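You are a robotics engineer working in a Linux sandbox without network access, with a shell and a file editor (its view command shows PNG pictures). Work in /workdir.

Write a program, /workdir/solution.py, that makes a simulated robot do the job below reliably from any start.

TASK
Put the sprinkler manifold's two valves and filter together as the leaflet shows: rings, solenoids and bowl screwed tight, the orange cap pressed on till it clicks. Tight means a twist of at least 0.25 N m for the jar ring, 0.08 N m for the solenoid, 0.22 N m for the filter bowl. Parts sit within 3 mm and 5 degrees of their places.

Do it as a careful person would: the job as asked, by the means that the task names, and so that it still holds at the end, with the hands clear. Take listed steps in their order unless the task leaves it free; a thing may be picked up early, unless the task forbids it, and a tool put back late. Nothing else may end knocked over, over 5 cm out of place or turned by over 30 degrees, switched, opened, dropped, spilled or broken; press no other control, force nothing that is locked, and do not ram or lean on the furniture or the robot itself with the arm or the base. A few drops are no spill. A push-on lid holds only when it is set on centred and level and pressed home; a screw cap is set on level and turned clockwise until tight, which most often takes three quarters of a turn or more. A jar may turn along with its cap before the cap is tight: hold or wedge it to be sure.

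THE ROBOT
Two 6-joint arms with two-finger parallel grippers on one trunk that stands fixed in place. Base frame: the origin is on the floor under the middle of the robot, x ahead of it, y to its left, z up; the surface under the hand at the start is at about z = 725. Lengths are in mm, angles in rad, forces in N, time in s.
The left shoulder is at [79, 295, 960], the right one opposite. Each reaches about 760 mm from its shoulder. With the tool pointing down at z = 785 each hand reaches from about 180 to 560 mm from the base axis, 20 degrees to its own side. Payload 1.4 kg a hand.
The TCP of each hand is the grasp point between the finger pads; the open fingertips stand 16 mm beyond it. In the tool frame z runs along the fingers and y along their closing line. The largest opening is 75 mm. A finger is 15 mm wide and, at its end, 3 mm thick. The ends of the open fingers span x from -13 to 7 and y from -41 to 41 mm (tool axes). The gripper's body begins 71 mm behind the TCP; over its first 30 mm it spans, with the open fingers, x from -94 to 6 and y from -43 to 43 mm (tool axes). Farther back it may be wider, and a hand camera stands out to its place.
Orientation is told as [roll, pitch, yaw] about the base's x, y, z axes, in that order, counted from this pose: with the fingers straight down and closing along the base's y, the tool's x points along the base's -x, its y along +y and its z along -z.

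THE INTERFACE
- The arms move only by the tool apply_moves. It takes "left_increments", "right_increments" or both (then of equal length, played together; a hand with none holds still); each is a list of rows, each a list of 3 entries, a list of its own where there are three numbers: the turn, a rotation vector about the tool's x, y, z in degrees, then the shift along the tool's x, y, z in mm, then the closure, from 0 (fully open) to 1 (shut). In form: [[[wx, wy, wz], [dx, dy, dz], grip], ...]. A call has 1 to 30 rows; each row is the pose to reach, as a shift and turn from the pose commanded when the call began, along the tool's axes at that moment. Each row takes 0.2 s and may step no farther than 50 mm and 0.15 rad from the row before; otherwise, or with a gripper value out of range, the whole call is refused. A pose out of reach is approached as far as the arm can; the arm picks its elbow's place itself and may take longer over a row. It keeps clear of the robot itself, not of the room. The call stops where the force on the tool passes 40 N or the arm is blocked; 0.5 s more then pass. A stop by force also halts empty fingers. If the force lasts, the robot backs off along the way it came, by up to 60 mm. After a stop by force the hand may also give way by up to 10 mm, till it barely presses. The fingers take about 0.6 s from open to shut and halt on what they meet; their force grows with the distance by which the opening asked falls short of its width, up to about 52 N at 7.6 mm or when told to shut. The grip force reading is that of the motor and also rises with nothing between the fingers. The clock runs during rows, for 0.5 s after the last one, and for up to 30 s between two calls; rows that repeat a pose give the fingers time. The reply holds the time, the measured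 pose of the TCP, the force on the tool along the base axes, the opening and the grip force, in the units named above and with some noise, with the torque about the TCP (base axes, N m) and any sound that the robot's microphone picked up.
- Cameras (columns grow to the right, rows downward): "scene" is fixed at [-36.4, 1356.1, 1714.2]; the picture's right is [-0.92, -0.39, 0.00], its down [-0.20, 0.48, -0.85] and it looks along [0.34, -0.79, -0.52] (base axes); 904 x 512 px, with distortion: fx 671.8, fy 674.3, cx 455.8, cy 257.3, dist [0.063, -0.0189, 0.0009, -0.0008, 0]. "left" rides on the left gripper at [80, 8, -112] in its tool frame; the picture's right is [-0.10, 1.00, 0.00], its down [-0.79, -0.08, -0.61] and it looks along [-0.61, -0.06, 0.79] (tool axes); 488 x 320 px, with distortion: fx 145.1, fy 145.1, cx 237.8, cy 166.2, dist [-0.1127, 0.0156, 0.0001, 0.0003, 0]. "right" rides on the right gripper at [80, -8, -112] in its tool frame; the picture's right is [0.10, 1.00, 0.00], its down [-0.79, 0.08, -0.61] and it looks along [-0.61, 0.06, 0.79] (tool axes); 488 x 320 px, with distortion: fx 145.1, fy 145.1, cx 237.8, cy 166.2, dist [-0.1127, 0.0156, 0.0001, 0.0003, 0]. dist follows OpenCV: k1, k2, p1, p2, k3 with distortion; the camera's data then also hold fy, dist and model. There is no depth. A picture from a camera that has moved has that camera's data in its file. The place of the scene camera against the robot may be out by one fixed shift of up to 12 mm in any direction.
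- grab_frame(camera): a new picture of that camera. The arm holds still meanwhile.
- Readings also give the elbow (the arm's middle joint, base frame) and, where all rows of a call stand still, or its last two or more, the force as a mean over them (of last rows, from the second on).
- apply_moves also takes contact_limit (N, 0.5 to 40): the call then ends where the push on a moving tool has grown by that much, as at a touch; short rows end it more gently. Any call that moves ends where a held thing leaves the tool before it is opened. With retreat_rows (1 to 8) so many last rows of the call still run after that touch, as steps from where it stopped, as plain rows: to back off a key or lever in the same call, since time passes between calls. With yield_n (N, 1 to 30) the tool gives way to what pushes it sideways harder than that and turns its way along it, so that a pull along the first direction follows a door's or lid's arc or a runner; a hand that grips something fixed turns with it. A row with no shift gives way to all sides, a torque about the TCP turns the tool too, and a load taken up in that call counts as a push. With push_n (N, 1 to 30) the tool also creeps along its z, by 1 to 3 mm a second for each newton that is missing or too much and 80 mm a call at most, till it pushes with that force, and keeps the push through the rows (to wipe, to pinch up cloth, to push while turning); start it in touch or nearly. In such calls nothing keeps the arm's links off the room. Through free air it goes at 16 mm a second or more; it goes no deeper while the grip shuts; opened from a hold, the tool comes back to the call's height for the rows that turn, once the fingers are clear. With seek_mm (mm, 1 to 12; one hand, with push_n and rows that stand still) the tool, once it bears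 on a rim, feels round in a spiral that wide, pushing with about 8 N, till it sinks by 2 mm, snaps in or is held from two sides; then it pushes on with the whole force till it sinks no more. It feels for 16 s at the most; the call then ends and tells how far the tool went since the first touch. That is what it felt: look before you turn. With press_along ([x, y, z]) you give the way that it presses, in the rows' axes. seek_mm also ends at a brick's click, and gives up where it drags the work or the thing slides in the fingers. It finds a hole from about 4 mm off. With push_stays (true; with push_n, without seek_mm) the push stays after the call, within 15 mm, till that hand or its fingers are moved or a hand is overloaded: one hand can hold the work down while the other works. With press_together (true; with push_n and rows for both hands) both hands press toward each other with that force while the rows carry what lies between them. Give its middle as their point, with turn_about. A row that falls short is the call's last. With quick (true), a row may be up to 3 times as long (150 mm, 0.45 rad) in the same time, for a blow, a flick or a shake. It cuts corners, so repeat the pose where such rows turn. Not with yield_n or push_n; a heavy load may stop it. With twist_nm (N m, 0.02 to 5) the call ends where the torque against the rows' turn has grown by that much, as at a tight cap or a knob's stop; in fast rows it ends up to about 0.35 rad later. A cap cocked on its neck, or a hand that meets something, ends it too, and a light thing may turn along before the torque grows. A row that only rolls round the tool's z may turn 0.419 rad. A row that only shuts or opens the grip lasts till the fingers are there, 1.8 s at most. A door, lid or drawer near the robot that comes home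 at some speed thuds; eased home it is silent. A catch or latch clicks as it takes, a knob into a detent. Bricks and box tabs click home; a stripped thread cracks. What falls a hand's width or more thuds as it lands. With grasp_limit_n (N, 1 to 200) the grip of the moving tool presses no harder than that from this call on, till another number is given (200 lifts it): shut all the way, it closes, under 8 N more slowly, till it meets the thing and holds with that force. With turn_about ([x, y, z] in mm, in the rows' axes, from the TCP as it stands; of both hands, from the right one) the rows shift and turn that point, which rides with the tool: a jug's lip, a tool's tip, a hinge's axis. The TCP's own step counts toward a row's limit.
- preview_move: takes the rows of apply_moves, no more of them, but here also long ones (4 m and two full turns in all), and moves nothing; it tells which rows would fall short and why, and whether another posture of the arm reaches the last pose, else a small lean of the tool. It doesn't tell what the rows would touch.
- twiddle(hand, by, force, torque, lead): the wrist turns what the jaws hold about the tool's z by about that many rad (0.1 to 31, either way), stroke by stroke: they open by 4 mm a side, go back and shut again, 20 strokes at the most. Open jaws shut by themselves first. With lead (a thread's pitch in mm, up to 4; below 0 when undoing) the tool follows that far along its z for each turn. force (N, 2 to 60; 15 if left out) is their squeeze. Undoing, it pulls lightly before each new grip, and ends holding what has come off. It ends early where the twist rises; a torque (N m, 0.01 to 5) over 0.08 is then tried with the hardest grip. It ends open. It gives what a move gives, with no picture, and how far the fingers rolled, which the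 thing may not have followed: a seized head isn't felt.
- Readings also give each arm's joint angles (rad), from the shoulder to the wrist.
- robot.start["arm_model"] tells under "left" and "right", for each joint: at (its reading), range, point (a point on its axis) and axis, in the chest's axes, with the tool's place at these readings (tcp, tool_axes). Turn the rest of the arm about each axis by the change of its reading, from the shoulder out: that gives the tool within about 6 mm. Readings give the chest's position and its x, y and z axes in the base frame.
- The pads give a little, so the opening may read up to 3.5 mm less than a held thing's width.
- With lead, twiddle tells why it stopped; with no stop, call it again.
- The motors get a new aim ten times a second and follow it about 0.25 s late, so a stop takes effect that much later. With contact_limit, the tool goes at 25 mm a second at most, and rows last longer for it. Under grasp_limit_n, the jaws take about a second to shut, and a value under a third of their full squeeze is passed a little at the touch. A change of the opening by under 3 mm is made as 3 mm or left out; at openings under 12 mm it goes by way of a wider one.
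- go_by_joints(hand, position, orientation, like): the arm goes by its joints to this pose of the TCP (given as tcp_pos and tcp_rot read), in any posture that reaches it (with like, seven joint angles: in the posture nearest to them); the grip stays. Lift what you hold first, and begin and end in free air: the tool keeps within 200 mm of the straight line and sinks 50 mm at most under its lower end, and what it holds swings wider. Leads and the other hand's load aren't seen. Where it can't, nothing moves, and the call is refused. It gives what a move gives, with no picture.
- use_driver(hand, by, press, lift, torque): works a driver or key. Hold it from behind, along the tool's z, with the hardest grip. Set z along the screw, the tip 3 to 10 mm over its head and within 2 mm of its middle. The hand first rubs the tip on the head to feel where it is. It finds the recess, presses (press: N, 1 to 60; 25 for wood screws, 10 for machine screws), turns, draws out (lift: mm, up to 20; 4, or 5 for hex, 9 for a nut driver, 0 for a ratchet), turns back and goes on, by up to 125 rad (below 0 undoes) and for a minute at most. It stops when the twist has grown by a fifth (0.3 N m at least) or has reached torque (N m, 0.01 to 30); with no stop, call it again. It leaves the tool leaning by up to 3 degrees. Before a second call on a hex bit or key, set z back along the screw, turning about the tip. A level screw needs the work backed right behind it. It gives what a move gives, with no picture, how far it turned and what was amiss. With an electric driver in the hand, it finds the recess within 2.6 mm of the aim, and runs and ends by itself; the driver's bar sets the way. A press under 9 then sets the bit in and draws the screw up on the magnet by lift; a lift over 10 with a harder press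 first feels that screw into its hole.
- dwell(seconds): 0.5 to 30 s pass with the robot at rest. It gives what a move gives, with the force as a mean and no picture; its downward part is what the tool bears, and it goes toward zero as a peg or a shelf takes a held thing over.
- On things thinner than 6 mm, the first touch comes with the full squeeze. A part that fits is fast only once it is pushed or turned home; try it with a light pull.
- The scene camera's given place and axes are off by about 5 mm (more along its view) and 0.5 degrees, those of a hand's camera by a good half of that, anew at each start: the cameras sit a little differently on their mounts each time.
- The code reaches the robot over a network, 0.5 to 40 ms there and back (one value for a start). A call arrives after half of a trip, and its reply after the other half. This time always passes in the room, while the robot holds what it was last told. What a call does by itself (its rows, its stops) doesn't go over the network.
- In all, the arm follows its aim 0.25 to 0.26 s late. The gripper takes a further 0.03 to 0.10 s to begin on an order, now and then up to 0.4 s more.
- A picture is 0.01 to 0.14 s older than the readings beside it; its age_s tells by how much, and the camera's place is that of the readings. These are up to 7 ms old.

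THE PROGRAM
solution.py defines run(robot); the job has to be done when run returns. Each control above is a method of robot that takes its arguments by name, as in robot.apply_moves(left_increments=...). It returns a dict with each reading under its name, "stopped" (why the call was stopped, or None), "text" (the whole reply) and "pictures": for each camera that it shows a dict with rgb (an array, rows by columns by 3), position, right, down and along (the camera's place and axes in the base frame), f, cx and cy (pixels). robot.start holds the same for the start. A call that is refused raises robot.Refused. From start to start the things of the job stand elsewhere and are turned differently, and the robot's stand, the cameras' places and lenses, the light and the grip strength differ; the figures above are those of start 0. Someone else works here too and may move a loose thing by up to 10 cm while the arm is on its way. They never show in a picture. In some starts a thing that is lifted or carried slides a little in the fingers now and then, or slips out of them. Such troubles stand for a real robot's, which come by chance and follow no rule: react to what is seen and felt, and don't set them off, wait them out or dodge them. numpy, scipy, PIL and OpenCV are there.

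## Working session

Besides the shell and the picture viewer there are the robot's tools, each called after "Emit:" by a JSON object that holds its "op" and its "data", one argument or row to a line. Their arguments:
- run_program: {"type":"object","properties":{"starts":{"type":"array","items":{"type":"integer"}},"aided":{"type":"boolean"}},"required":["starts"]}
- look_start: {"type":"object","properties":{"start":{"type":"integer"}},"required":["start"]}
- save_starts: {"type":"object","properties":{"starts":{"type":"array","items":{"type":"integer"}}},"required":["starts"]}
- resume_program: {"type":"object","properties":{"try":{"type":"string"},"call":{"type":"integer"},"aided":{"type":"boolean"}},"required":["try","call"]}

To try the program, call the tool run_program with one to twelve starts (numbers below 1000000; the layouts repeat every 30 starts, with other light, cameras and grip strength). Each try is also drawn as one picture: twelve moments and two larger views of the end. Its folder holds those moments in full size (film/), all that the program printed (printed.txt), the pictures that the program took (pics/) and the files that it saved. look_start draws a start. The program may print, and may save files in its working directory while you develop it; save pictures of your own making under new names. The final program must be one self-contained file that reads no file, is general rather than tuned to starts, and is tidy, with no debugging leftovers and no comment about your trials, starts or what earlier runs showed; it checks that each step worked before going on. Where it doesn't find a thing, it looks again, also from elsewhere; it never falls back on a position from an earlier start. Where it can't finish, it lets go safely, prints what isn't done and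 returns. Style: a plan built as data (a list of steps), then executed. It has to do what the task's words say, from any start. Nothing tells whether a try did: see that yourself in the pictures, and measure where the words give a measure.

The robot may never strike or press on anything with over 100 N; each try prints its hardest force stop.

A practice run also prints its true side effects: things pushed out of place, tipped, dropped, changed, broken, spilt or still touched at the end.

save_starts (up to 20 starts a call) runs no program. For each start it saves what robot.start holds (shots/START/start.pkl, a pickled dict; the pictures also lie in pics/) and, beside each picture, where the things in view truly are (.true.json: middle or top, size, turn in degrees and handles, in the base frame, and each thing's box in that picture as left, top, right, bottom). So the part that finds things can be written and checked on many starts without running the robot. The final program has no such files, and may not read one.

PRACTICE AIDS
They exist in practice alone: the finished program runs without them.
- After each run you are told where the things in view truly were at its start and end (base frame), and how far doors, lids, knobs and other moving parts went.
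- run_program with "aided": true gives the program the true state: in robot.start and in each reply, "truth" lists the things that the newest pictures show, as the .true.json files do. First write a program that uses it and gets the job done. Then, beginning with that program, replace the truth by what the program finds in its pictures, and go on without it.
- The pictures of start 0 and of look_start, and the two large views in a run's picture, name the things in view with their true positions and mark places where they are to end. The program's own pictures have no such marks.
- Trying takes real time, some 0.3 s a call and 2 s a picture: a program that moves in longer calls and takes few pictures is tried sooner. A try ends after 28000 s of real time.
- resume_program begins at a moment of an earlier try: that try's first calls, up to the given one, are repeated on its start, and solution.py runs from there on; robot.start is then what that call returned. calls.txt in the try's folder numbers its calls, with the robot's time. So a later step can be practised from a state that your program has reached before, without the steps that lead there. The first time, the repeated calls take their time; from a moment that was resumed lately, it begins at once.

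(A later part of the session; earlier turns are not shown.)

```bash
cd /workdir; cat src/f_bench.py; cat dev/sv.py
```

```text
# ---------------------------------------------------------------- the bench: looking and getting about

LINK = Lathe([(0, -40, MIRROR), (42, -40), (42, 40), (0, 40)])
UNSEEN = [(Box((-300, 230), (-360, 360), (-12, 95)), frame())]
CAMERA_NOISE = spread(.03 * DEG, .12)


def find_board(pictures):
    """The board's rough pose: a wooden oblong with a dark middle, on green, in the fixed camera."""
    view, cell = View(pictures["scene"]), 4
    xs, ys = np.arange(100, 1100, cell), np.arange(-800, 700, cell)
    pixels = view.project(np.stack(grid(xs, ys, [BOARD_TOP]), 1))
    red, green, blue = np.log(view.sample(pixels) + 10).T
    warmth = np.clip(2 * red - green - blue, -.2, .8) * view.shows(pixels)
    top = np.dstack([warmth.reshape(len(xs), -1), .5 * np.clip(green, 3.8, 4.8).reshape(len(xs), -1)])
    best = (-np.inf, None)
    for heading in np.arange(-24, 25, 3) * DEG:
        x, y, _ = (np.stack(grid(np.arange(-65, 66), np.arange(-100, 101), [0]), 1) * cell @ turn(Z, heading)).T
        wood = (abs(x) < BOARD_HALF[0]) & (abs(y) < BOARD_HALF[1])
        dark = (abs(x - 35) < 48) & (abs(y) < 122)
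        rim = (abs(x + 15) < BOARD_HALF[0] + 15) & (abs(y) < BOARD_HALF[1] + 20) & ~wood
        wood &= ~dark
        pattern = np.stack([wood / wood.sum() - .6 * rim / rim.sum() - .4 * dark / dark.sum(),
                            .4 * wood / wood.sum() - .4 * dark / dark.sum()], 1).reshape(131, 201, 2)
        score = cv2.matchTemplate(top.astype(np.float32), pattern.astype(np.float32), cv2.TM_CCORR)
        i, j = np.unravel_index(score.argmax(), score.shape)
        if score[i, j] > best[0]:
            best = score[i, j], frame(turn(Z, heading), (xs[i + 65], ys[j + 100], BOARD_TOP))
    return best[1]


def likeness(seen, expected):
    ratio = np.log((seen + 12) / (expected + 12))
    light = ratio.mean(-1, keepdims=True)
    return np.exp(-.5 * ((light[..., 0] / .45) ** 2 + (norm(ratio - light) / .18) ** 2))


def search(score, mean, covariance, rounds, draws, random):
    """The cross-entropy method: draw, keep the best and draw again around them."""
    for _ in range(rounds):
        tries = np.vstack([mean, random.multivariate_normal(mean, covariance, draws, method="eigh")])
        scores = score(tries)
        best = tries[np.argsort(-scores)[:draws // 8]]
        mean, covariance = best[:draws // 16].mean(0), .2 * covariance + .9 * np.cov(best.T)
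    return best[0], scores.max()


def part_balls(kind):
    """Balls along the rims and flanks of a part."""
    balls = []
    for radius, _, low, high in kind.shape.drums:
        z, a = grid(np.linspace(low + 1, high - 1, int((high - low) / 14) + 2),
                    np.linspace(0, 2 * np.pi, int(radius / 2) + 4, endpoint=False))
        balls.append(np.c_[(radius - 1) * np.cos(a), (radius - 1) * np.sin(a), z, 1 + 0 * z])
    return np.vstack(balls)


class Bench:
    """What is known of the board, the manifold, the parts and the two arms."""

    def __init__(self, robot):
        self.robot = robot
        self.arms = [Arm(robot, hand) for hand in SIDES]
        self.board = find_board(robot.start["pictures"])
        self.manifold, self.manifold_doubt = self.board, spread(0, 0)
        self.parts, self.surveyed = [], False
        self.loosen(.6)
        self.random = np.random.default_rng(0)

    def other(self, arm):
        return self.arms[arm is self.arms[0]]

    def loosen(self, play):
        """The manifold may have shifted between its cleats, and the board on the table."""
        self.manifold_doubt = self.manifold_doubt + spread((1e-5, 1e-5, play / 150), (play, play, 1e-3))
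        for arm in self.arms:
            arm.calibration.loosen(play)

    def fixture(self, *skipped):
        """The board, the manifold and the parts that are fitted to it."""
        return (placed(self.board, BOARD) + placed(self.manifold, MANIFOLD)
                + [p.body for p in self.parts if p.port and p not in skipped])

    def scenery(self, *skipped):
        """The table and the loose parts."""
        skipped += tuple(arm.part for arm in self.arms)
        return placed(self.board, TABLE) + [p.body for p in self.parts if not p.port and p not in skipped]

    def all_but(self, *skipped):
        return self.fixture(*skipped) + self.scenery(*skipped)

    def arm_bodies(self, arm):
        return arm.bodies(arm.pose) + [(LINK, shift(*p)) for p in arm.link_balls(arm.readings)]

    def obstacles(self, *skipped):
        return self.all_but(*skipped) + placed(self.board, SURROUNDINGS + ([] if self.surveyed else UNSEEN))

    def on_floor(self, points):
        """The places on the board or the table below some points."""
        local = carry(inverse(self.board), points)
        local[..., 2] = np.where((abs(local[..., :2]) < BOARD_HALF).all(-1), 0, -BOARD_THICK)
        return carry(self.board, local)

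    # ---- looking

    def look(self, arm):
        """Take a picture with a hand's camera, and find the camera's pose by the fixture."""
        view = View(self.robot.grab_frame(camera=arm.hand)["pictures"][arm.hand])
        expected = view.pose = arm.calibration.camera(arm.readings)
        doubt = arm.calibration.doubt(arm.readings) + CAMERA_NOISE
        others = self.scenery() + [(a.part.body[0], a.pose @ a.hold) for a in self.arms if a.part]
        view.hands = arm.bodies(arm.pose) + self.arm_bodies(self.other(arm))
        view.balance(self.fixture() + others)
        fits = [self.fit_camera(arm, view, expected, doubt, others)]
        if fits[0][0] < .33:
            fits.append(self.fit_camera(arm, view, expected, doubt + spread(1 * DEG, 4), others))
        share, pose, manifold_motion, before, after = max(fits, key=lambda fit: fit[0])
        view.trusted = share > .25
        view.pose = pose if view.trusted else expected
        if view.trusted:
            # What the picture alone says is what the fit has gained over the prediction.
            stiffness = np.linalg.inv(before[:6, :6])
            noise = np.linalg.inv(np.linalg.inv(after[:6, :6]) - .9999 * stiffness)
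            step = untwist(pose @ inverse(expected), expected[:3, 3])
            seen = twist(step + noise @ stiffness @ step, expected[:3, 3]) @ expected
            arm.calibration.learn(arm.readings, seen, noise + CAMERA_NOISE)
            self.shift_manifold(manifold_motion, after[6:, 6:])
        view.hands[:len(PALM) + 2] = arm.bodies(view.pose @ inverse(arm.mount))
        seen_by(self, arm, view, locals())  #dbg
        return view

    def fit_camera(self, arm, view, expected, doubt, others):
        """Fit the camera and the manifold together: the share of the outline that was found, the
        camera's pose, the manifold's motion, and the doubt about both before and after."""
        view.pose, middle = expected, self.manifold[:3, 3]
        before = np.block([[doubt, np.zeros((6, 6))], [np.zeros((6, 6)), self.manifold_doubt]])
        blur = view.focal[0] * np.sqrt(np.trace(doubt[:3, :3]) + np.trace(doubt[3:, 3:]) / 200 ** 2)
        if blur > 6:
            self.place_roughly(view, doubt, others)
        for reach in (8, 5, 3) if blur > 4 else (5, 3):
            view.hands[:len(PALM) + 2] = arm.bodies(view.pose @ inverse(arm.mount))
            edges = find_edges(view, self.fixture(), others, reach)
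            if edges is None:
                return 0, expected, frame(), before, before
            slopes = np.c_[-edges.slopes(view.eye), edges.slopes(middle) * (edges.owners >= len(BOARD))[:, None]]
            prior = np.r_[untwist(expected @ inverse(view.pose), view.eye), np.zeros(6)]
            x, information, share = fit_edges([edges], slopes, prior, before * 3, reach)
            view.pose = twist(x[:6], view.eye) @ view.pose
        return share, view.pose, twist(x[6:], middle), before, np.linalg.inv(information / 3 + np.linalg.inv(before))

    def shift_manifold(self, motion, doubt):
        self.manifold, self.manifold_doubt = motion @ self.manifold, doubt
        for part in self.parts:
            if part.port:
                part.pose = motion @ part.pose

    def place_roughly(self, view, doubt, others):
        """Bring the camera near its pose by the colours of the board, the manifold and the table."""
        pixels = view.pixels(6)
        rays = view.rays(pixels)
        depth, colours, _ = cast(self.fixture() + others, view.eye, rays)
        free = cast(view.hands, view.eye, rays)[2] < 0
        mask = np.zeros(view.image.shape[:2], np.float32)
        mask[tuple(pixels[free].astype(int).T[::-1])] = 1
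        mask = cv2.dilate(mask, np.ones((6, 6)))
        points = view.eye + rays * np.minimum(depth, 1e4)[:, None]
        near = (abs(carry(inverse(self.board), points) + [40, 0, 0]) < [185, 350, 100]).all(1)
        keep = self.random.permutation(np.flatnonzero(free & near & np.isfinite(colours[:, 0])))[:900]
        soft, stiffness = cv2.GaussianBlur(view.image, None, 1.5), np.linalg.inv(doubt)

        def score(xs):
            pixels = view.project(carry(inverse(twist(xs, view.eye)), points[keep]))
            shown = view.sample(pixels, mask) * view.shows(pixels)
            return (((likeness(view.sample(pixels, soft), colours[keep]) - .5) * shown).sum(1)
                    - .5 * ((xs @ stiffness) * xs).sum(1))
        if len(keep):
            view.pose = twist(search(score, np.zeros(6), doubt * 1.5, 9, 240, self.random)[0], view.eye) @ view.pose

    # ---- getting about

    def room(self, arm, angles, obstacles, opening=None):
        """The least gap between the arm, with what it holds, and the obstacles, for each set of angles."""
        balls = hand_balls(arm["opening"] if opening is None else opening)
        if arm.part:
            load = part_balls(arm.part.kind)
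            balls = np.vstack([balls, np.c_[carry(arm.hold, load[:, :3]), load[:, 3]]])
        links = arm.link_balls(angles)
        points = np.concatenate([carry(arm.tool_at(angles), balls[:, :3]), links], 1)
        radii = np.r_[balls[:, 3], np.full(links.shape[1], 40)]
        return np.minimum(gaps(obstacles, points, radii).min(1),
                          gaps(self.arm_bodies(self.other(arm)), points[:, ::5], radii[::5] + 30).min(1))

    def route(self, arm, tool):
        """Joint readings that lead to a pose, over whatever stands between, and the room at each."""
        ends = np.array([arm.aim, tool])
        outward = unit((ends[:, :3, 3] - arm.shoulder[:3, 3]) * [1, 1, 0])
        obstacles = self.obstacles()
        wanted = np.minimum(self.room(arm, arm.angles_for(ends), obstacles) - 1.5, 14)
        best = (-np.inf, None)
        for level in (0, 50, 80, 110, 140, 175, 210):
            rise = np.maximum(BOARD_TOP + level - ends[:, 2, 3], 0)[:, None] * (level > 0)
            high = moved(ends, rise * (Z - .25 * outward))
            corners = arm.angles_for(np.array([ends[0], high[0], high[1], ends[1]]))
            if slack(corners[1:3]).min() < min(.02, slack(corners[[0, 3]]).min()) or np.isnan(corners).any():
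                continue
            legs = [np.linspace(a, b, int(norm(b - a) / .035) + 2)[1:] for a, b in zip(corners, corners[1:])]
            path = np.vstack(legs)
            away = norm(arm.tool_at(path)[:, None, :3, 3] - ends[:, :3, 3])
            room = self.room(arm, path, obstacles)
            spare = (room - np.minimum((wanted + .15 * away).min(1), 14)).min()
            if spare > best[0] and room.min() > min(wanted.min(), 4):
                best = spare, (path, room)
            if spare >= 0:
                break
        if best[1] is None:
            raise Trouble("no clear way for the arm")
        return best[1]

    def travel(self, arm, tool):
        if arm.adrift:
            arm.go_by_joints(arm.command)
        path, room = self.route(arm, tool)
        if not arm.follow(path, np.clip(1.3 * minimum_filter1d(room, 5), 7, 28 if arm.part else 39)):
            raise Trouble("the arm was stopped on its way")
        arm.adrift = norm(arm.command[:3, 3] - arm.reading[:3, 3]) > 5

    def rest_pose(self, arm):
        return tool_pose(arm.shoulder[:3, 3] + (240, 110 * arm.side, -20), 25 * DEG * arm.side)

    def park(self, arm):
        if norm(arm.pose[:3, 3] - self.rest_pose(arm)[:3, 3]) > 40:
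            self.travel(arm, self.rest_pose(arm))

    def viewpoints(self, arm, target, distance=150, elevation=55 * DEG, aside=0.):
        """Tool poses that show a point, with their costs, the nearest to the wish first."""
        offset = target - arm.shoulder[:3, 3]
        swing, tilt, below, far = grid(np.arange(-60, 61, 15) * DEG, np.arange(-20, 51, 10) * DEG,
                                       np.array([4, 12, 22]) * DEG, distance * np.array([1, 1.2, 1.45, 1.75, 2.1]))
        heading = np.arctan2(offset[1], offset[0]) + swing
        tools = tool_pose(np.zeros(3), heading, tilt)
        sight = tool_pose(np.zeros(3), heading, tilt + below)[:, :3, 2]
        tools[:, :3, 3] = target - far[:, None] * sight - (tools @ arm.mount)[:, :3, 3]
        angles = arm.angles_for(tools)
        cost = (3 * np.log(far / distance) + 2 * abs(np.pi / 2 - tilt - below - elevation)
                + abs(swing - aside) + abs(below - 12 * DEG))
        order = [i for i in np.argsort(cost) if slack(angles[i]) > .1]
        obstacles = self.obstacles()
        for first in range(0, len(order), 25):
            some = np.array(order[first:first + 25])
            for i in some[self.room(arm, angles[some], obstacles) > 18]:
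                yield cost[i], tools[i]

    def look_at(self, arm, target, **wish):
        for _, tool in self.viewpoints(arm, target, **wish):
            self.travel(arm, tool)
            return self.look(arm)
        raise Trouble("no place to look from")

    def survey(self):
        """Pictures of the whole working area; the first ones also calibrate the hands."""
        stations = [(-60, 60, 0), (-130, 20, -30), (40, 130, 25), (-170, 160, 25), (-110, 270, -20),
                    (60, 280, -30), (50, 260, 30)]
        views = []
        for arm in self.arms:
            self.park(self.other(arm))
            own = []
            for x, y, aside in stations:
                target = carry(self.board, (x, y * arm.side, 0))
                own.append(self.look_at(arm, target, distance=220, aside=aside * DEG * arm.side))
            if not self.surveyed:
                arm.find_fingers(own[:4])
            views += [view for view in own if view.trusted]
        return views
from harness import *
import glob
def survey(i):
    """the bench (with the parts fitted from the truth) and the survey's views"""
    d=os.path.dirname(sorted(glob.glob(f'/workdir/runs/01[234]_start{i}/survey.pkl'))[-1])
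    b=undump(d+'/ck_survey.pkl');V=undump(d+'/survey.pkl')
    for p in b.parts: p.views=[]
    return b,V
```

```bash
cd /workdir; cat src/h_plan.py src/i_skills.py
```

```text
# ---------------------------------------------------------------- planning grips and regrips

ROLLS = np.arange(36) * 10 * DEG
CORNERS = np.array([(6.5, 0, 16), (-6, 0, 16), (-94, 43, -69), (-94, -43, -69), (6, 45, -48), (6, -45, -48),
                    (105, 22, -105), (105, -22, -105), (-80, 0, -115)])


def open_width(radius):
    return min(2 * radius + 13, FULL_OPENING)


def band_grips(kind):
    """Grips across a part's round bands: the tool's pose on the part, half the width held and a cost."""
    for (radius, low, high), tilt, beyond in product(kind.bands, np.arange(-180, 180, 5) * DEG, (3.5, 7, 11, 16)):
        # The fingertips reach that far beyond the part's axis.
        tool, forward = tool_pose(np.zeros(3), 0., tilt), 1 if tilt >= 0 else -1
        tips = carry(tool, CORNERS[:2])
        heights = np.arange(low - 10, high + 10, max((high - low) / 25, .5)) - tips[:, 2].mean()
        tools = shift(forward * (beyond - (forward * tips[:, 0]).max()), 0, heights) @ tool
        line = np.arange(low + .125, high, .25)
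        x, _, z = np.moveaxis(carry(inverse(tools), np.outer(line, Z)), -1, 0)
        inset = np.minimum.reduce([16 - z, 6.5 - x, x + 9, (x - np.interp(z, *FINGER.T[:2])) * .7, z + 15])
        touch = np.clip(inset / 4, 0, 1)
        length = touch.sum(1) / 4 + 1e-6
        balls = hand_balls(2 * radius)
        points = carry(tools, balls[:, :3])
        margin = (kind.shape.distance(points, radius + .5) - balls[:, 3]).min(1)
        good = np.flatnonzero((margin > 1.2) & (kind.shape.distance(points) - balls[:, 3] > -.2).all(1)
                              & (length > min(2.4, .15 * (high - low))))
        cost = (8 / np.clip(length, 1.5, 18) + abs(touch @ line / (4 * length) - kind.length / 2) / 60
                + 4 / np.clip(inset.max(1), 1.5, 7) + 3 / np.clip(margin, 1.2, 5))
        if len(good):
            for i in sorted({good[cost[good].argmin()], *good[np.linspace(0, len(good) - 1, 5).round().astype(int)]}):
                yield tools[i], radius, cost[i]


def tips_at(place, tilt):
    """The tool's pose with the lowest stretch of the fingertips just above a place."""
    tool = tool_pose(np.zeros(3), 0., tilt)
    low, high = sorted(carry(tool, CORNERS[:2]), key=lambda corner: corner[2])
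    return moved(tool, place - low - (high - low) * [1, 1, 0] * np.interp(abs(tilt), (0, 30 * DEG), (.5, .12)))


def wall_grips(kind):
    """A soft ring stays round when it is held by its wall."""
    half = np.ptp(kind.shape.corners[:, 0]) / 2
    for tilt, side in product(np.arange(-20, 61, 5) * DEG, (1, -1)):
        yield tips_at((0, side * (kind.radius - half), .7), tilt), half, 2 * abs(tilt)


def pinches(kind):
    """Grips across a soft ring, with the fingers reaching well below it."""
    for tilt in np.arange(-30, 41, 5) * DEG:
        yield tips_at((0, 0, -6.8), tilt), kind.radius, 3 * abs(tilt - 20 * DEG)


class Grips:
    """The ways to hold a kind of part, but for the roll about its axis."""

    def __init__(self, grips):
        self.tools, self.radii, self.costs = (np.array(a) for a in zip(*grips))
        self.costs -= self.costs.min()
        # A slant about these axes lowers the edge near the hand or, held by the wall, the edge across from it.
        aside, ahead = np.sign(self.tools[:, 1:2, 3].round(3)), np.sign(self.tools[:, :1, 2])
        self.slant_axes = np.where(aside, aside * X, -ahead * Y)

    @staticmethod
    @cache
    def of(kind):
        return Grips(wall_grips(kind) if kind.soft else band_grips(kind))


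def way_out(tools):
    """The direction in which open fingers leave a part: up and back, square to the closing line."""
    closing = tools[..., :3, 1]
    return unit(Z - closing * closing[..., 2:] - .5 * tools[..., :3, 2])


def reach_cost(angles):
    spare = slack(angles)
    return np.where(spare > .06, .06 / np.maximum(spare, .06) + .1 * norm(angles[..., 4:]) ** 2, np.inf)


class Stance:
    """A pose of a part, with the cost of each grip and roll for each arm. The costs are first
    guessed from reach alone; those that matter are then checked against the obstacles."""

    def __init__(self, bench, grips, pose, obstacles, wanted=None, toll=0., sweep=0, slants=(0,)):
        self.bench, self.grips, self.pose, self.obstacles, self.toll = bench, grips, pose, obstacles, toll
        self.rolled = pose @ frame(turn(Z, ROLLS))
        self.costs = np.full((2, len(self.grips.costs), len(ROLLS)), np.inf, np.float32)
        self.checked = np.zeros(self.costs.shape[:2], bool)
        self.sweep, self.slants = sweep, slants
        for a, arm in enumerate(bench.arms):
            chosen = np.flatnonzero(np.ones(len(self.grips.costs)) if wanted is None else wanted[a])
            upward = np.einsum("rj,gjk->grk", self.rolled[:, 2], self.grips.tools[chosen])
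            lowest = (upward[..., :3] @ CORNERS.T).min(-1) + upward[..., 3]
            g, r = np.nonzero((lowest > BOARD_TOP - BOARD_THICK + .5) & (upward[..., 2] < -.15))
            tools = np.array([self.tools(chosen[g], r, slant) for slant in slants])
            needed, *wished = reach_cost(arm.angles_for(tools))
            self.costs[a, chosen[g], r] = needed + np.minimum(sum(wished), 1.5) + 3 * tools[0, :, 2, 1] ** 2
        self.least = self.with_sweep(self.costs).min(-1)

    def tools(self, g, r, slant=0):
        grips = self.grips.tools[g]
        if slant and grips.size:
            grips = frame(Rotation.from_rotvec(slant * self.grips.slant_axes[g]).as_matrix()) @ grips
        return self.rolled[r] @ grips

    def with_sweep(self, costs):
        """A part that is to be screwed must also be free to turn clockwise for some way."""
        return np.max([np.roll(costs, k, -1) for k in range(self.sweep + 1)], 0)

    def check(self, a, g):
        arm, rolls = self.bench.arms[a], np.flatnonzero(np.isfinite(self.costs[a, g]))
        tools, radius = np.array([self.tools(g, rolls, slant) for slant in self.slants]), self.grips.radii[g]
        back = moved(tools[0], 25 * way_out(tools[0]))
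        balls = np.vstack([hand_balls(open_width(radius)), finger_balls(2 * radius)])
        tips = balls[:, 2] > 5
        room = gaps(self.obstacles, carry(tools, balls[:, :3]), balls[:, 3], 10).min(0)
        at_tips = room[:, tips].min(1)
        elsewhere = np.minimum(room[:, ~tips].min(1),
                               gaps(self.obstacles, carry(back, balls[:, :3]), balls[:, 3], 10).min(1))
        penalty = 1 / np.clip(at_tips, .1, 4) + 5 / np.maximum(elsewhere, .1) - .75
        free = (at_tips > .6) & (elsewhere > 2) & (slack(arm.angles_for(back)) > .03)
        self.costs[a, g, rolls] += np.where(free, penalty, np.inf)
        self.least[a, g], self.checked[a, g] = self.with_sweep(self.costs[a, g]).min(), True

    def tool(self, a, g):
        return self.tools(g, self.with_sweep(self.costs[a, g]).argmin())

    def best(self, sweep):
        """The cheapest grip that is free to sweep so far: its cost and a leg that goes nowhere."""
        self.sweep = sweep
        self.least = self.with_sweep(self.costs).min(-1)
        while np.isfinite(self.least).any():
            costs = self.least + self.grips.costs
            a, g = np.unravel_index(costs.argmin(), costs.shape)
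            if self.checked[a, g]:
                tool = self.tool(a, g)
                return costs[a, g], Leg(self.bench.arms[a], self.grips.radii[g], tool, tool, self.pose, True)
            self.check(a, g)
        return np.inf, None


@dataclass
class Leg:
    """One carry of a part, with the tool's poses for taking it and for setting it down."""
    arm: Arm
    radius: float
    take: np.ndarray
    put: np.ndarray
    target: np.ndarray
    last: bool


def turned_over(kind, pose):
    return pose @ frame(turn(X, np.pi), Z * kind.length)


def resting_poses(kind):
    """The ways in which a part lies still on a level floor at the origin, standing first."""
    r, z = kind.shape.corners.T
    hull = cv2.convexHull(np.c_[r, z].astype(np.float32))[:, 0].astype(float)
    poses = [frame()]
    for a, b in zip(hull, np.roll(hull, -1, 0)):
        side, centre = unit(b - a), np.array([0, kind.length / 2]) - a
        if min(a[0], b[0]) > 0 and side[1] > .3 and 2 < centre @ side < norm(b - a) - 2:
            pose = frame(turn(Y, np.arctan2(side[1], -side[0])))
            poses.append(lowered(kind, moved(pose, -carry(pose, kind.shape.middle))))
    return poses


def lowered(kind, pose, floor=0.):
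    """The pose, moved up or down till the part touches a level floor."""
    r, z = kind.shape.corners.T
    lowest = pose[2, 3] + (z * pose[2, 2] - r * norm(pose[2, :2])).min()
    return moved(pose, Z * (floor - lowest))


def free_spots(bench, part, count=9):
    """Level places on the table and the board, well apart, with room around them."""
    size = part.kind.shape.radius + 4
    x, y = grid(np.arange(-290, -50, 15.), np.arange(-300, 301, 15.))
    floors = np.where(x < -BOARD_HALF[0], -BOARD_THICK, 0)
    spots = carry(bench.board, np.c_[x, y, floors])
    things = bench.fixture(part)[1:] + bench.scenery(part)[1:]
    room = gaps(things, spots + 8 * Z, size, 50)
    spots = spots[(room > 8) & (abs(x + BOARD_HALF[0]) > size) & (spots[:, 0] > 280)]
    if not len(spots):
        return []
    worth = gaps(things, spots + 8 * Z, size, 50) - abs(spots[:, 1]) / 15
    chosen = []
    while len(chosen) < count and np.isfinite(worth).any():
        chosen.append(spots[worth.argmax()])
        worth[norm(spots - chosen[-1]) < 55] = -np.inf
    return chosen


def cheapest(layers):
    """The cheapest way through one stance of each layer: its cost and its legs (from, to, arm, grip)."""
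    while True:
        grip_costs = layers[0][0].grips.costs
        totals, trail = np.zeros(len(layers[0])), []
        for before, after in zip(layers, layers[1:]):
            leaving = np.array([s.least for s in before]) + totals[:, None, None]
            arriving = np.array([s.least + s.toll for s in after]) + leaving.min(0) + grip_costs
            totals = arriving.min((1, 2))
            trail.append((before, after, leaving.argmin(0), arriving))
        k, legs = totals.argmin(), []
        if not np.isfinite(totals[k]):
            return np.inf, None
        for before, after, source, arriving in reversed(trail):
            a, g = np.unravel_index(arriving[k].argmin(), arriving[k].shape)
            legs.insert(0, (before[source[a, g]], after[k], a, g))
            k = source[a, g]
        unchecked = [(s, a, g) for *ends, a, g in legs for s in ends if not s.checked[a, g]]
        if not unchecked:
            return totals.min(), legs
        for stance, a, g in unchecked:
            if not stance.checked[a, g]:
                stance.check(a, g)


def first_leg(bench, part, legs):
    if legs is None:
        raise Trouble(f"no way to take the {part.kind.name}")
    note("plan", part.kind.name, [(bench.arms[a].hand, round(np.arctan2(s.grips.tools[g][0, 2], -s.grips.tools[g][2, 2]) / DEG), np.round(carry(s.grips.tools[g], 16 * Z)[2], 1).item(), np.round(t.pose[:3, 2:].T.ravel(), 1).tolist()) for s, t, a, g in legs])  #dbg
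    start, stop, a, g = legs[0]
    part.pose = start.pose
    return Leg(bench.arms[a], start.grips.radii[g], start.tool(a, g), stop.tool(a, g), stop.pose, len(legs) == 1)


def plan_leg(bench, part, goal, **demands):
    """The first leg of the best way to bring a part to its goal, by up to two places on the bench."""
    kind, grips, obstacles = part.kind, Grips.of(part.kind), bench.obstacles(part)
    starts = [Stance(bench, grips, pose, obstacles)
              for pose in [part.pose] + [turned_over(kind, part.pose)] * kind.reversible]
    end = Stance(bench, grips, goal, obstacles, **demands)
    cost, legs = cheapest([starts, [end]])
    if cost > 6:
        wanted = np.isfinite(np.min([s.least for s in starts + [end]], 0))
        stops = []
        for spot in free_spots(bench, part):
            standing, *lying = resting_poses(kind)
            stops.append(Stance(bench, grips, moved(standing, spot), obstacles, wanted, 2))
            if abs(part.axis[2] - 1) > .3:
                leans = (0, -9 * DEG, 9 * DEG) if kind.length < 2 * kind.radius else (0,)
                for pose, lean, heading in product(lying, leans, np.arange(8) * 45 * DEG):
                    pose = lowered(kind, frame(turn(Z, heading) @ turn(Y, lean)) @ pose)
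                    stops.append(Stance(bench, grips, moved(pose, spot), obstacles, wanted, 2.5 + 6 * abs(lean)))
        for count in (1, 2):
            if stops and cost > 7 * count - 1:
                cost, legs = min((cost, legs), cheapest([starts] + [stops] * count + [[end]]), key=lambda c: c[0])
    return first_leg(bench, part, legs)
# ---------------------------------------------------------------- taking and setting down

def refit(bench, part, views, doubt, centre=None, reaches=(5, 3)):
    """Fit a part's pose to pictures; tell the share of its outline that was found."""
    centre = part.middle if centre is None else centre
    motion, _, share = fit_bodies(views, [part.body], bench.all_but(part), centre, doubt, reaches)
    note("refit", part.kind.name, len(views), untwist(motion, part.middle) * ([57] * 3 + [1] * 3), share)  #dbg
    part.pose = motion @ part.pose
    return share


def tool_for(target, hold, near):
    """The tool's pose that brings a held part to the target, rolled to be most like another."""
    m = target[:3, :3].T @ near[:3, :3] @ hold[:3, :3]
    return target @ frame(turn(Z, np.arctan2(m[1, 0] - m[0, 1], m[0, 0] + m[1, 1]))) @ inverse(hold)


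def home_in(arm, tool, point, away, across, height=1., bias=np.zeros(6), tries=4):
    """Come to a pose from one side, again and again, till what the joints' friction leaves of
    the way is made up for. The miss is judged at a point; the correction is returned."""
    for attempt in range(tries):
        aim = twist(bias, point) @ tool
        if attempt:
            arrived = arm.through([moved(aim, k * away + s * tool[:3, 1])
                                   for k, s in ((.7, 0), (1, 2), (1, 0), (.65, 0), (.3, 0), (0, 0), (0, 0))])
        else:
            arrived = arm.straight(aim, 7)
        if not arrived:
            raise Trouble("the hand was stopped")
        miss = untwist(tool @ inverse(arm.pose), point)
        note("miss", miss * ([57] * 3 + [1] * 3))  #dbg
        if norm(miss[3:5]) < across and abs(miss[5]) < height or attempt == tries - 1:
            return bias + np.r_[np.zeros(5), miss[5]] / 2
        bias = bias + np.clip(miss, -3, 3) * (.8 if attempt < 1 else .55)


def clear_of(bench, arm, tool, openings, wanted):
    """The nearest pose on the fingers' straight way out of a pose at which they have room."""
    backs = moved(tool, np.arange(25, 106, 10)[:, None] * way_out(tool))
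    angles, obstacles = arm.angles_for(backs), bench.obstacles()
    room = np.min([bench.room(arm, angles, obstacles, opening) for opening in openings], 0)
    return backs[np.where(slack(angles) > .02, np.minimum(room, wanted), -np.inf).argmax()]


def come_near(bench, arm, tool, opening):
    bench.park(bench.other(arm))
    arm.set_opening(opening)
    bench.travel(arm, clear_of(bench, arm, tool, [opening], 11))


def withdraw(bench, arm):
    arm.straight(clear_of(bench, arm, arm.aim, (0, 25, 50, FULL_OPENING), 7), 8)


def held_at(kind, tool, pose, grip):
    """A part's pose in the tool's frame once the fingers have brought it into their middle."""
    hold = inverse(tool) @ pose @ shift(*kind.shape.middle)
    axis = unit(hold[:3, 2] * [1, 0, 1])
    place = hold[:3, 3] * [1, 0, 1] + inverse(grip)[:3, 3] * Y
    return frame(np.stack([np.cross(Y, axis), Y, axis], 1), place) @ shift(*-kind.shape.middle)


def reach_for(bench, part, leg):
    """Bring the open fingers round a part; the grip is returned."""
    grip = inverse(part.pose) @ leg.take
    come_near(bench, leg.arm, leg.take, open_width(leg.radius))
    part.views.append(bench.look(leg.arm))
    refit(bench, part, part.views, spread(.3 * DEG, (1, 1, .3)))
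    tool = part.pose @ grip
    if part.kind.soft:
        tool = moved(tool, -DEEPER[0] * Z)
    home_in(leg.arm, tool, tool[:3, 3], 6 * way_out(tool), 1.3, .9, tries=3)
    part.views, part.port = [], None
    return grip


DEEPER = [.7]  #dbg
SIDEWAYS = [10]  #dbg


def take(bench, part, leg):
    arm, kind = leg.arm, part.kind
    grip = reach_for(bench, part, leg)
    arm.squeeze(kind.squeeze)
    note("shut", arm["opening"], 2 * leg.radius, arm["gripper_force"])  #dbg
    if not max(2 * leg.radius - 5, 1) < arm["opening"] < 2 * leg.radius + 2:
        raise Trouble(f"the fingers missed the {kind.name}")
    arm.part = part
    arm.hold = arm.taken = held_at(kind, arm.pose, part.pose, grip)
    if not arm.straight(moved(arm.aim, 22 * Z), 6):
        raise Trouble(f"the {kind.name} slipped")


def unseat(bench, part):
    """On its stand a soft ring's wall cannot be got at. It is pinched across and worked up and
    sideways, twisting to and fro, so that it comes to lie askew."""
    part.pose = frame(EYE, part.middle - part.kind.shape.middle)
    _, leg = Stance(bench, Grips(pinches(part.kind)), part.pose, bench.obstacles(part)).best(3)
    if leg is None:
        raise Trouble(f"no way to take the {part.kind.name}")
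    arm, share = leg.arm, np.arange(1, 71) / 70
    reach_for(bench, part, leg)
    arm.squeeze(7, 2 * leg.radius - 8)
    aside = arm.aim[:3, 1] * bench.random.choice((-1, 1))
    turns = np.outer(np.arccos(np.cos(14 * np.pi * share)) / np.pi, -20 * DEG * Z)
    tools = twist(np.c_[turns, np.outer(share, 14 * Z) + np.outer(share ** 2, SIDEWAYS[0] * aside)], part.middle) @ arm.aim
    for stroke in np.split(tools, 7):
        arm.through(stroke)
        state(bench, arm, None, "worked")  #dbg
    arm.set_opening(open_width(leg.radius))
    withdraw(bench, arm)


def check_hold(bench, arm, views):
    """Measure the held part. It is taken to sit as it was gripped, unless the pictures are
    clearly better met if it has slid between the pads or swung about the closing line."""
    part, tool = arm.part, arm.pose
    pad, fits = carry(tool, 8 * Z), []
    for swing, doubt, reaches in [(0, (.5, .5), (4, 3))] + [(s, (3, 2), (8, 4, 3)) for s in (0, -14, 14)]:
        part.pose = twist(np.r_[swing * DEG * tool[:3, 1], 0, 0, 0], pad) @ tool @ arm.taken
        doubt = spread(np.array([.5, doubt[0], .5]) * DEG, (doubt[1], .6, doubt[1]), tool[:3, :3])
        fits.append((refit(bench, part, views, doubt, pad, reaches), inverse(tool) @ part.pose))
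    share, arm.hold = fits[0]
    if max(fit[0] for fit in fits) > 1.15 * share + .02:
        share, arm.hold = max(fits, key=lambda fit: fit[0])
        arm.taken = arm.hold
    note("hold", np.array([f[0] for f in fits]), arm.taken is arm.hold)  #dbg
    part.pose = tool @ arm.hold
    mark(bench, part, views)  #dbg
    return share


def watch(bench, arm, point):
    """Bring the other hand's camera to where it sees a point from the side."""
    watcher = bench.other(arm)
    own = unit((point - (arm.pose @ arm.mount)[:3, 3]) * [1, 1, 0])
    choices = []
    for cost, tool in islice(bench.viewpoints(watcher, point, 160, 35 * DEG, -30 * DEG * watcher.side), 30):
        sight = unit((point - (tool @ watcher.mount)[:3, 3]) * [1, 1, 0])
        choices.append((cost + 3 * (sight @ own) ** 2, tool))
    if not choices:
        return []
    bench.travel(watcher, min(choices, key=lambda choice: choice[0])[1])
    return [watcher]


def let_go(arm):
    """Take the strain off the arm and open the fingers."""
    part = arm.part
    part.pose = arm.pose @ arm.hold
    arm.through([arm.pose])
    arm.set_opening(open_width(arm["opening"] / 2 + 1))
    arm.part = None


def set_down(bench, leg):
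    arm, part = leg.arm, leg.arm.part
    bench.travel(arm, moved(tool_for(leg.target, arm.hold, leg.put), 20 * Z))
    check_hold(bench, arm, [bench.look(arm)])
    arm.straight(moved(tool_for(leg.target, arm.hold, leg.put), -3.5 * Z), 5)
    let_go(arm)
    part.pose = frame(leg.target[:3, :3], np.r_[part.pose[:2, 3], leg.target[2, 3]])
    withdraw(bench, arm)
    part.views = [bench.look(arm)]
    refit(bench, part, part.views, spread(1 * DEG, (2, 2, .3)))
```

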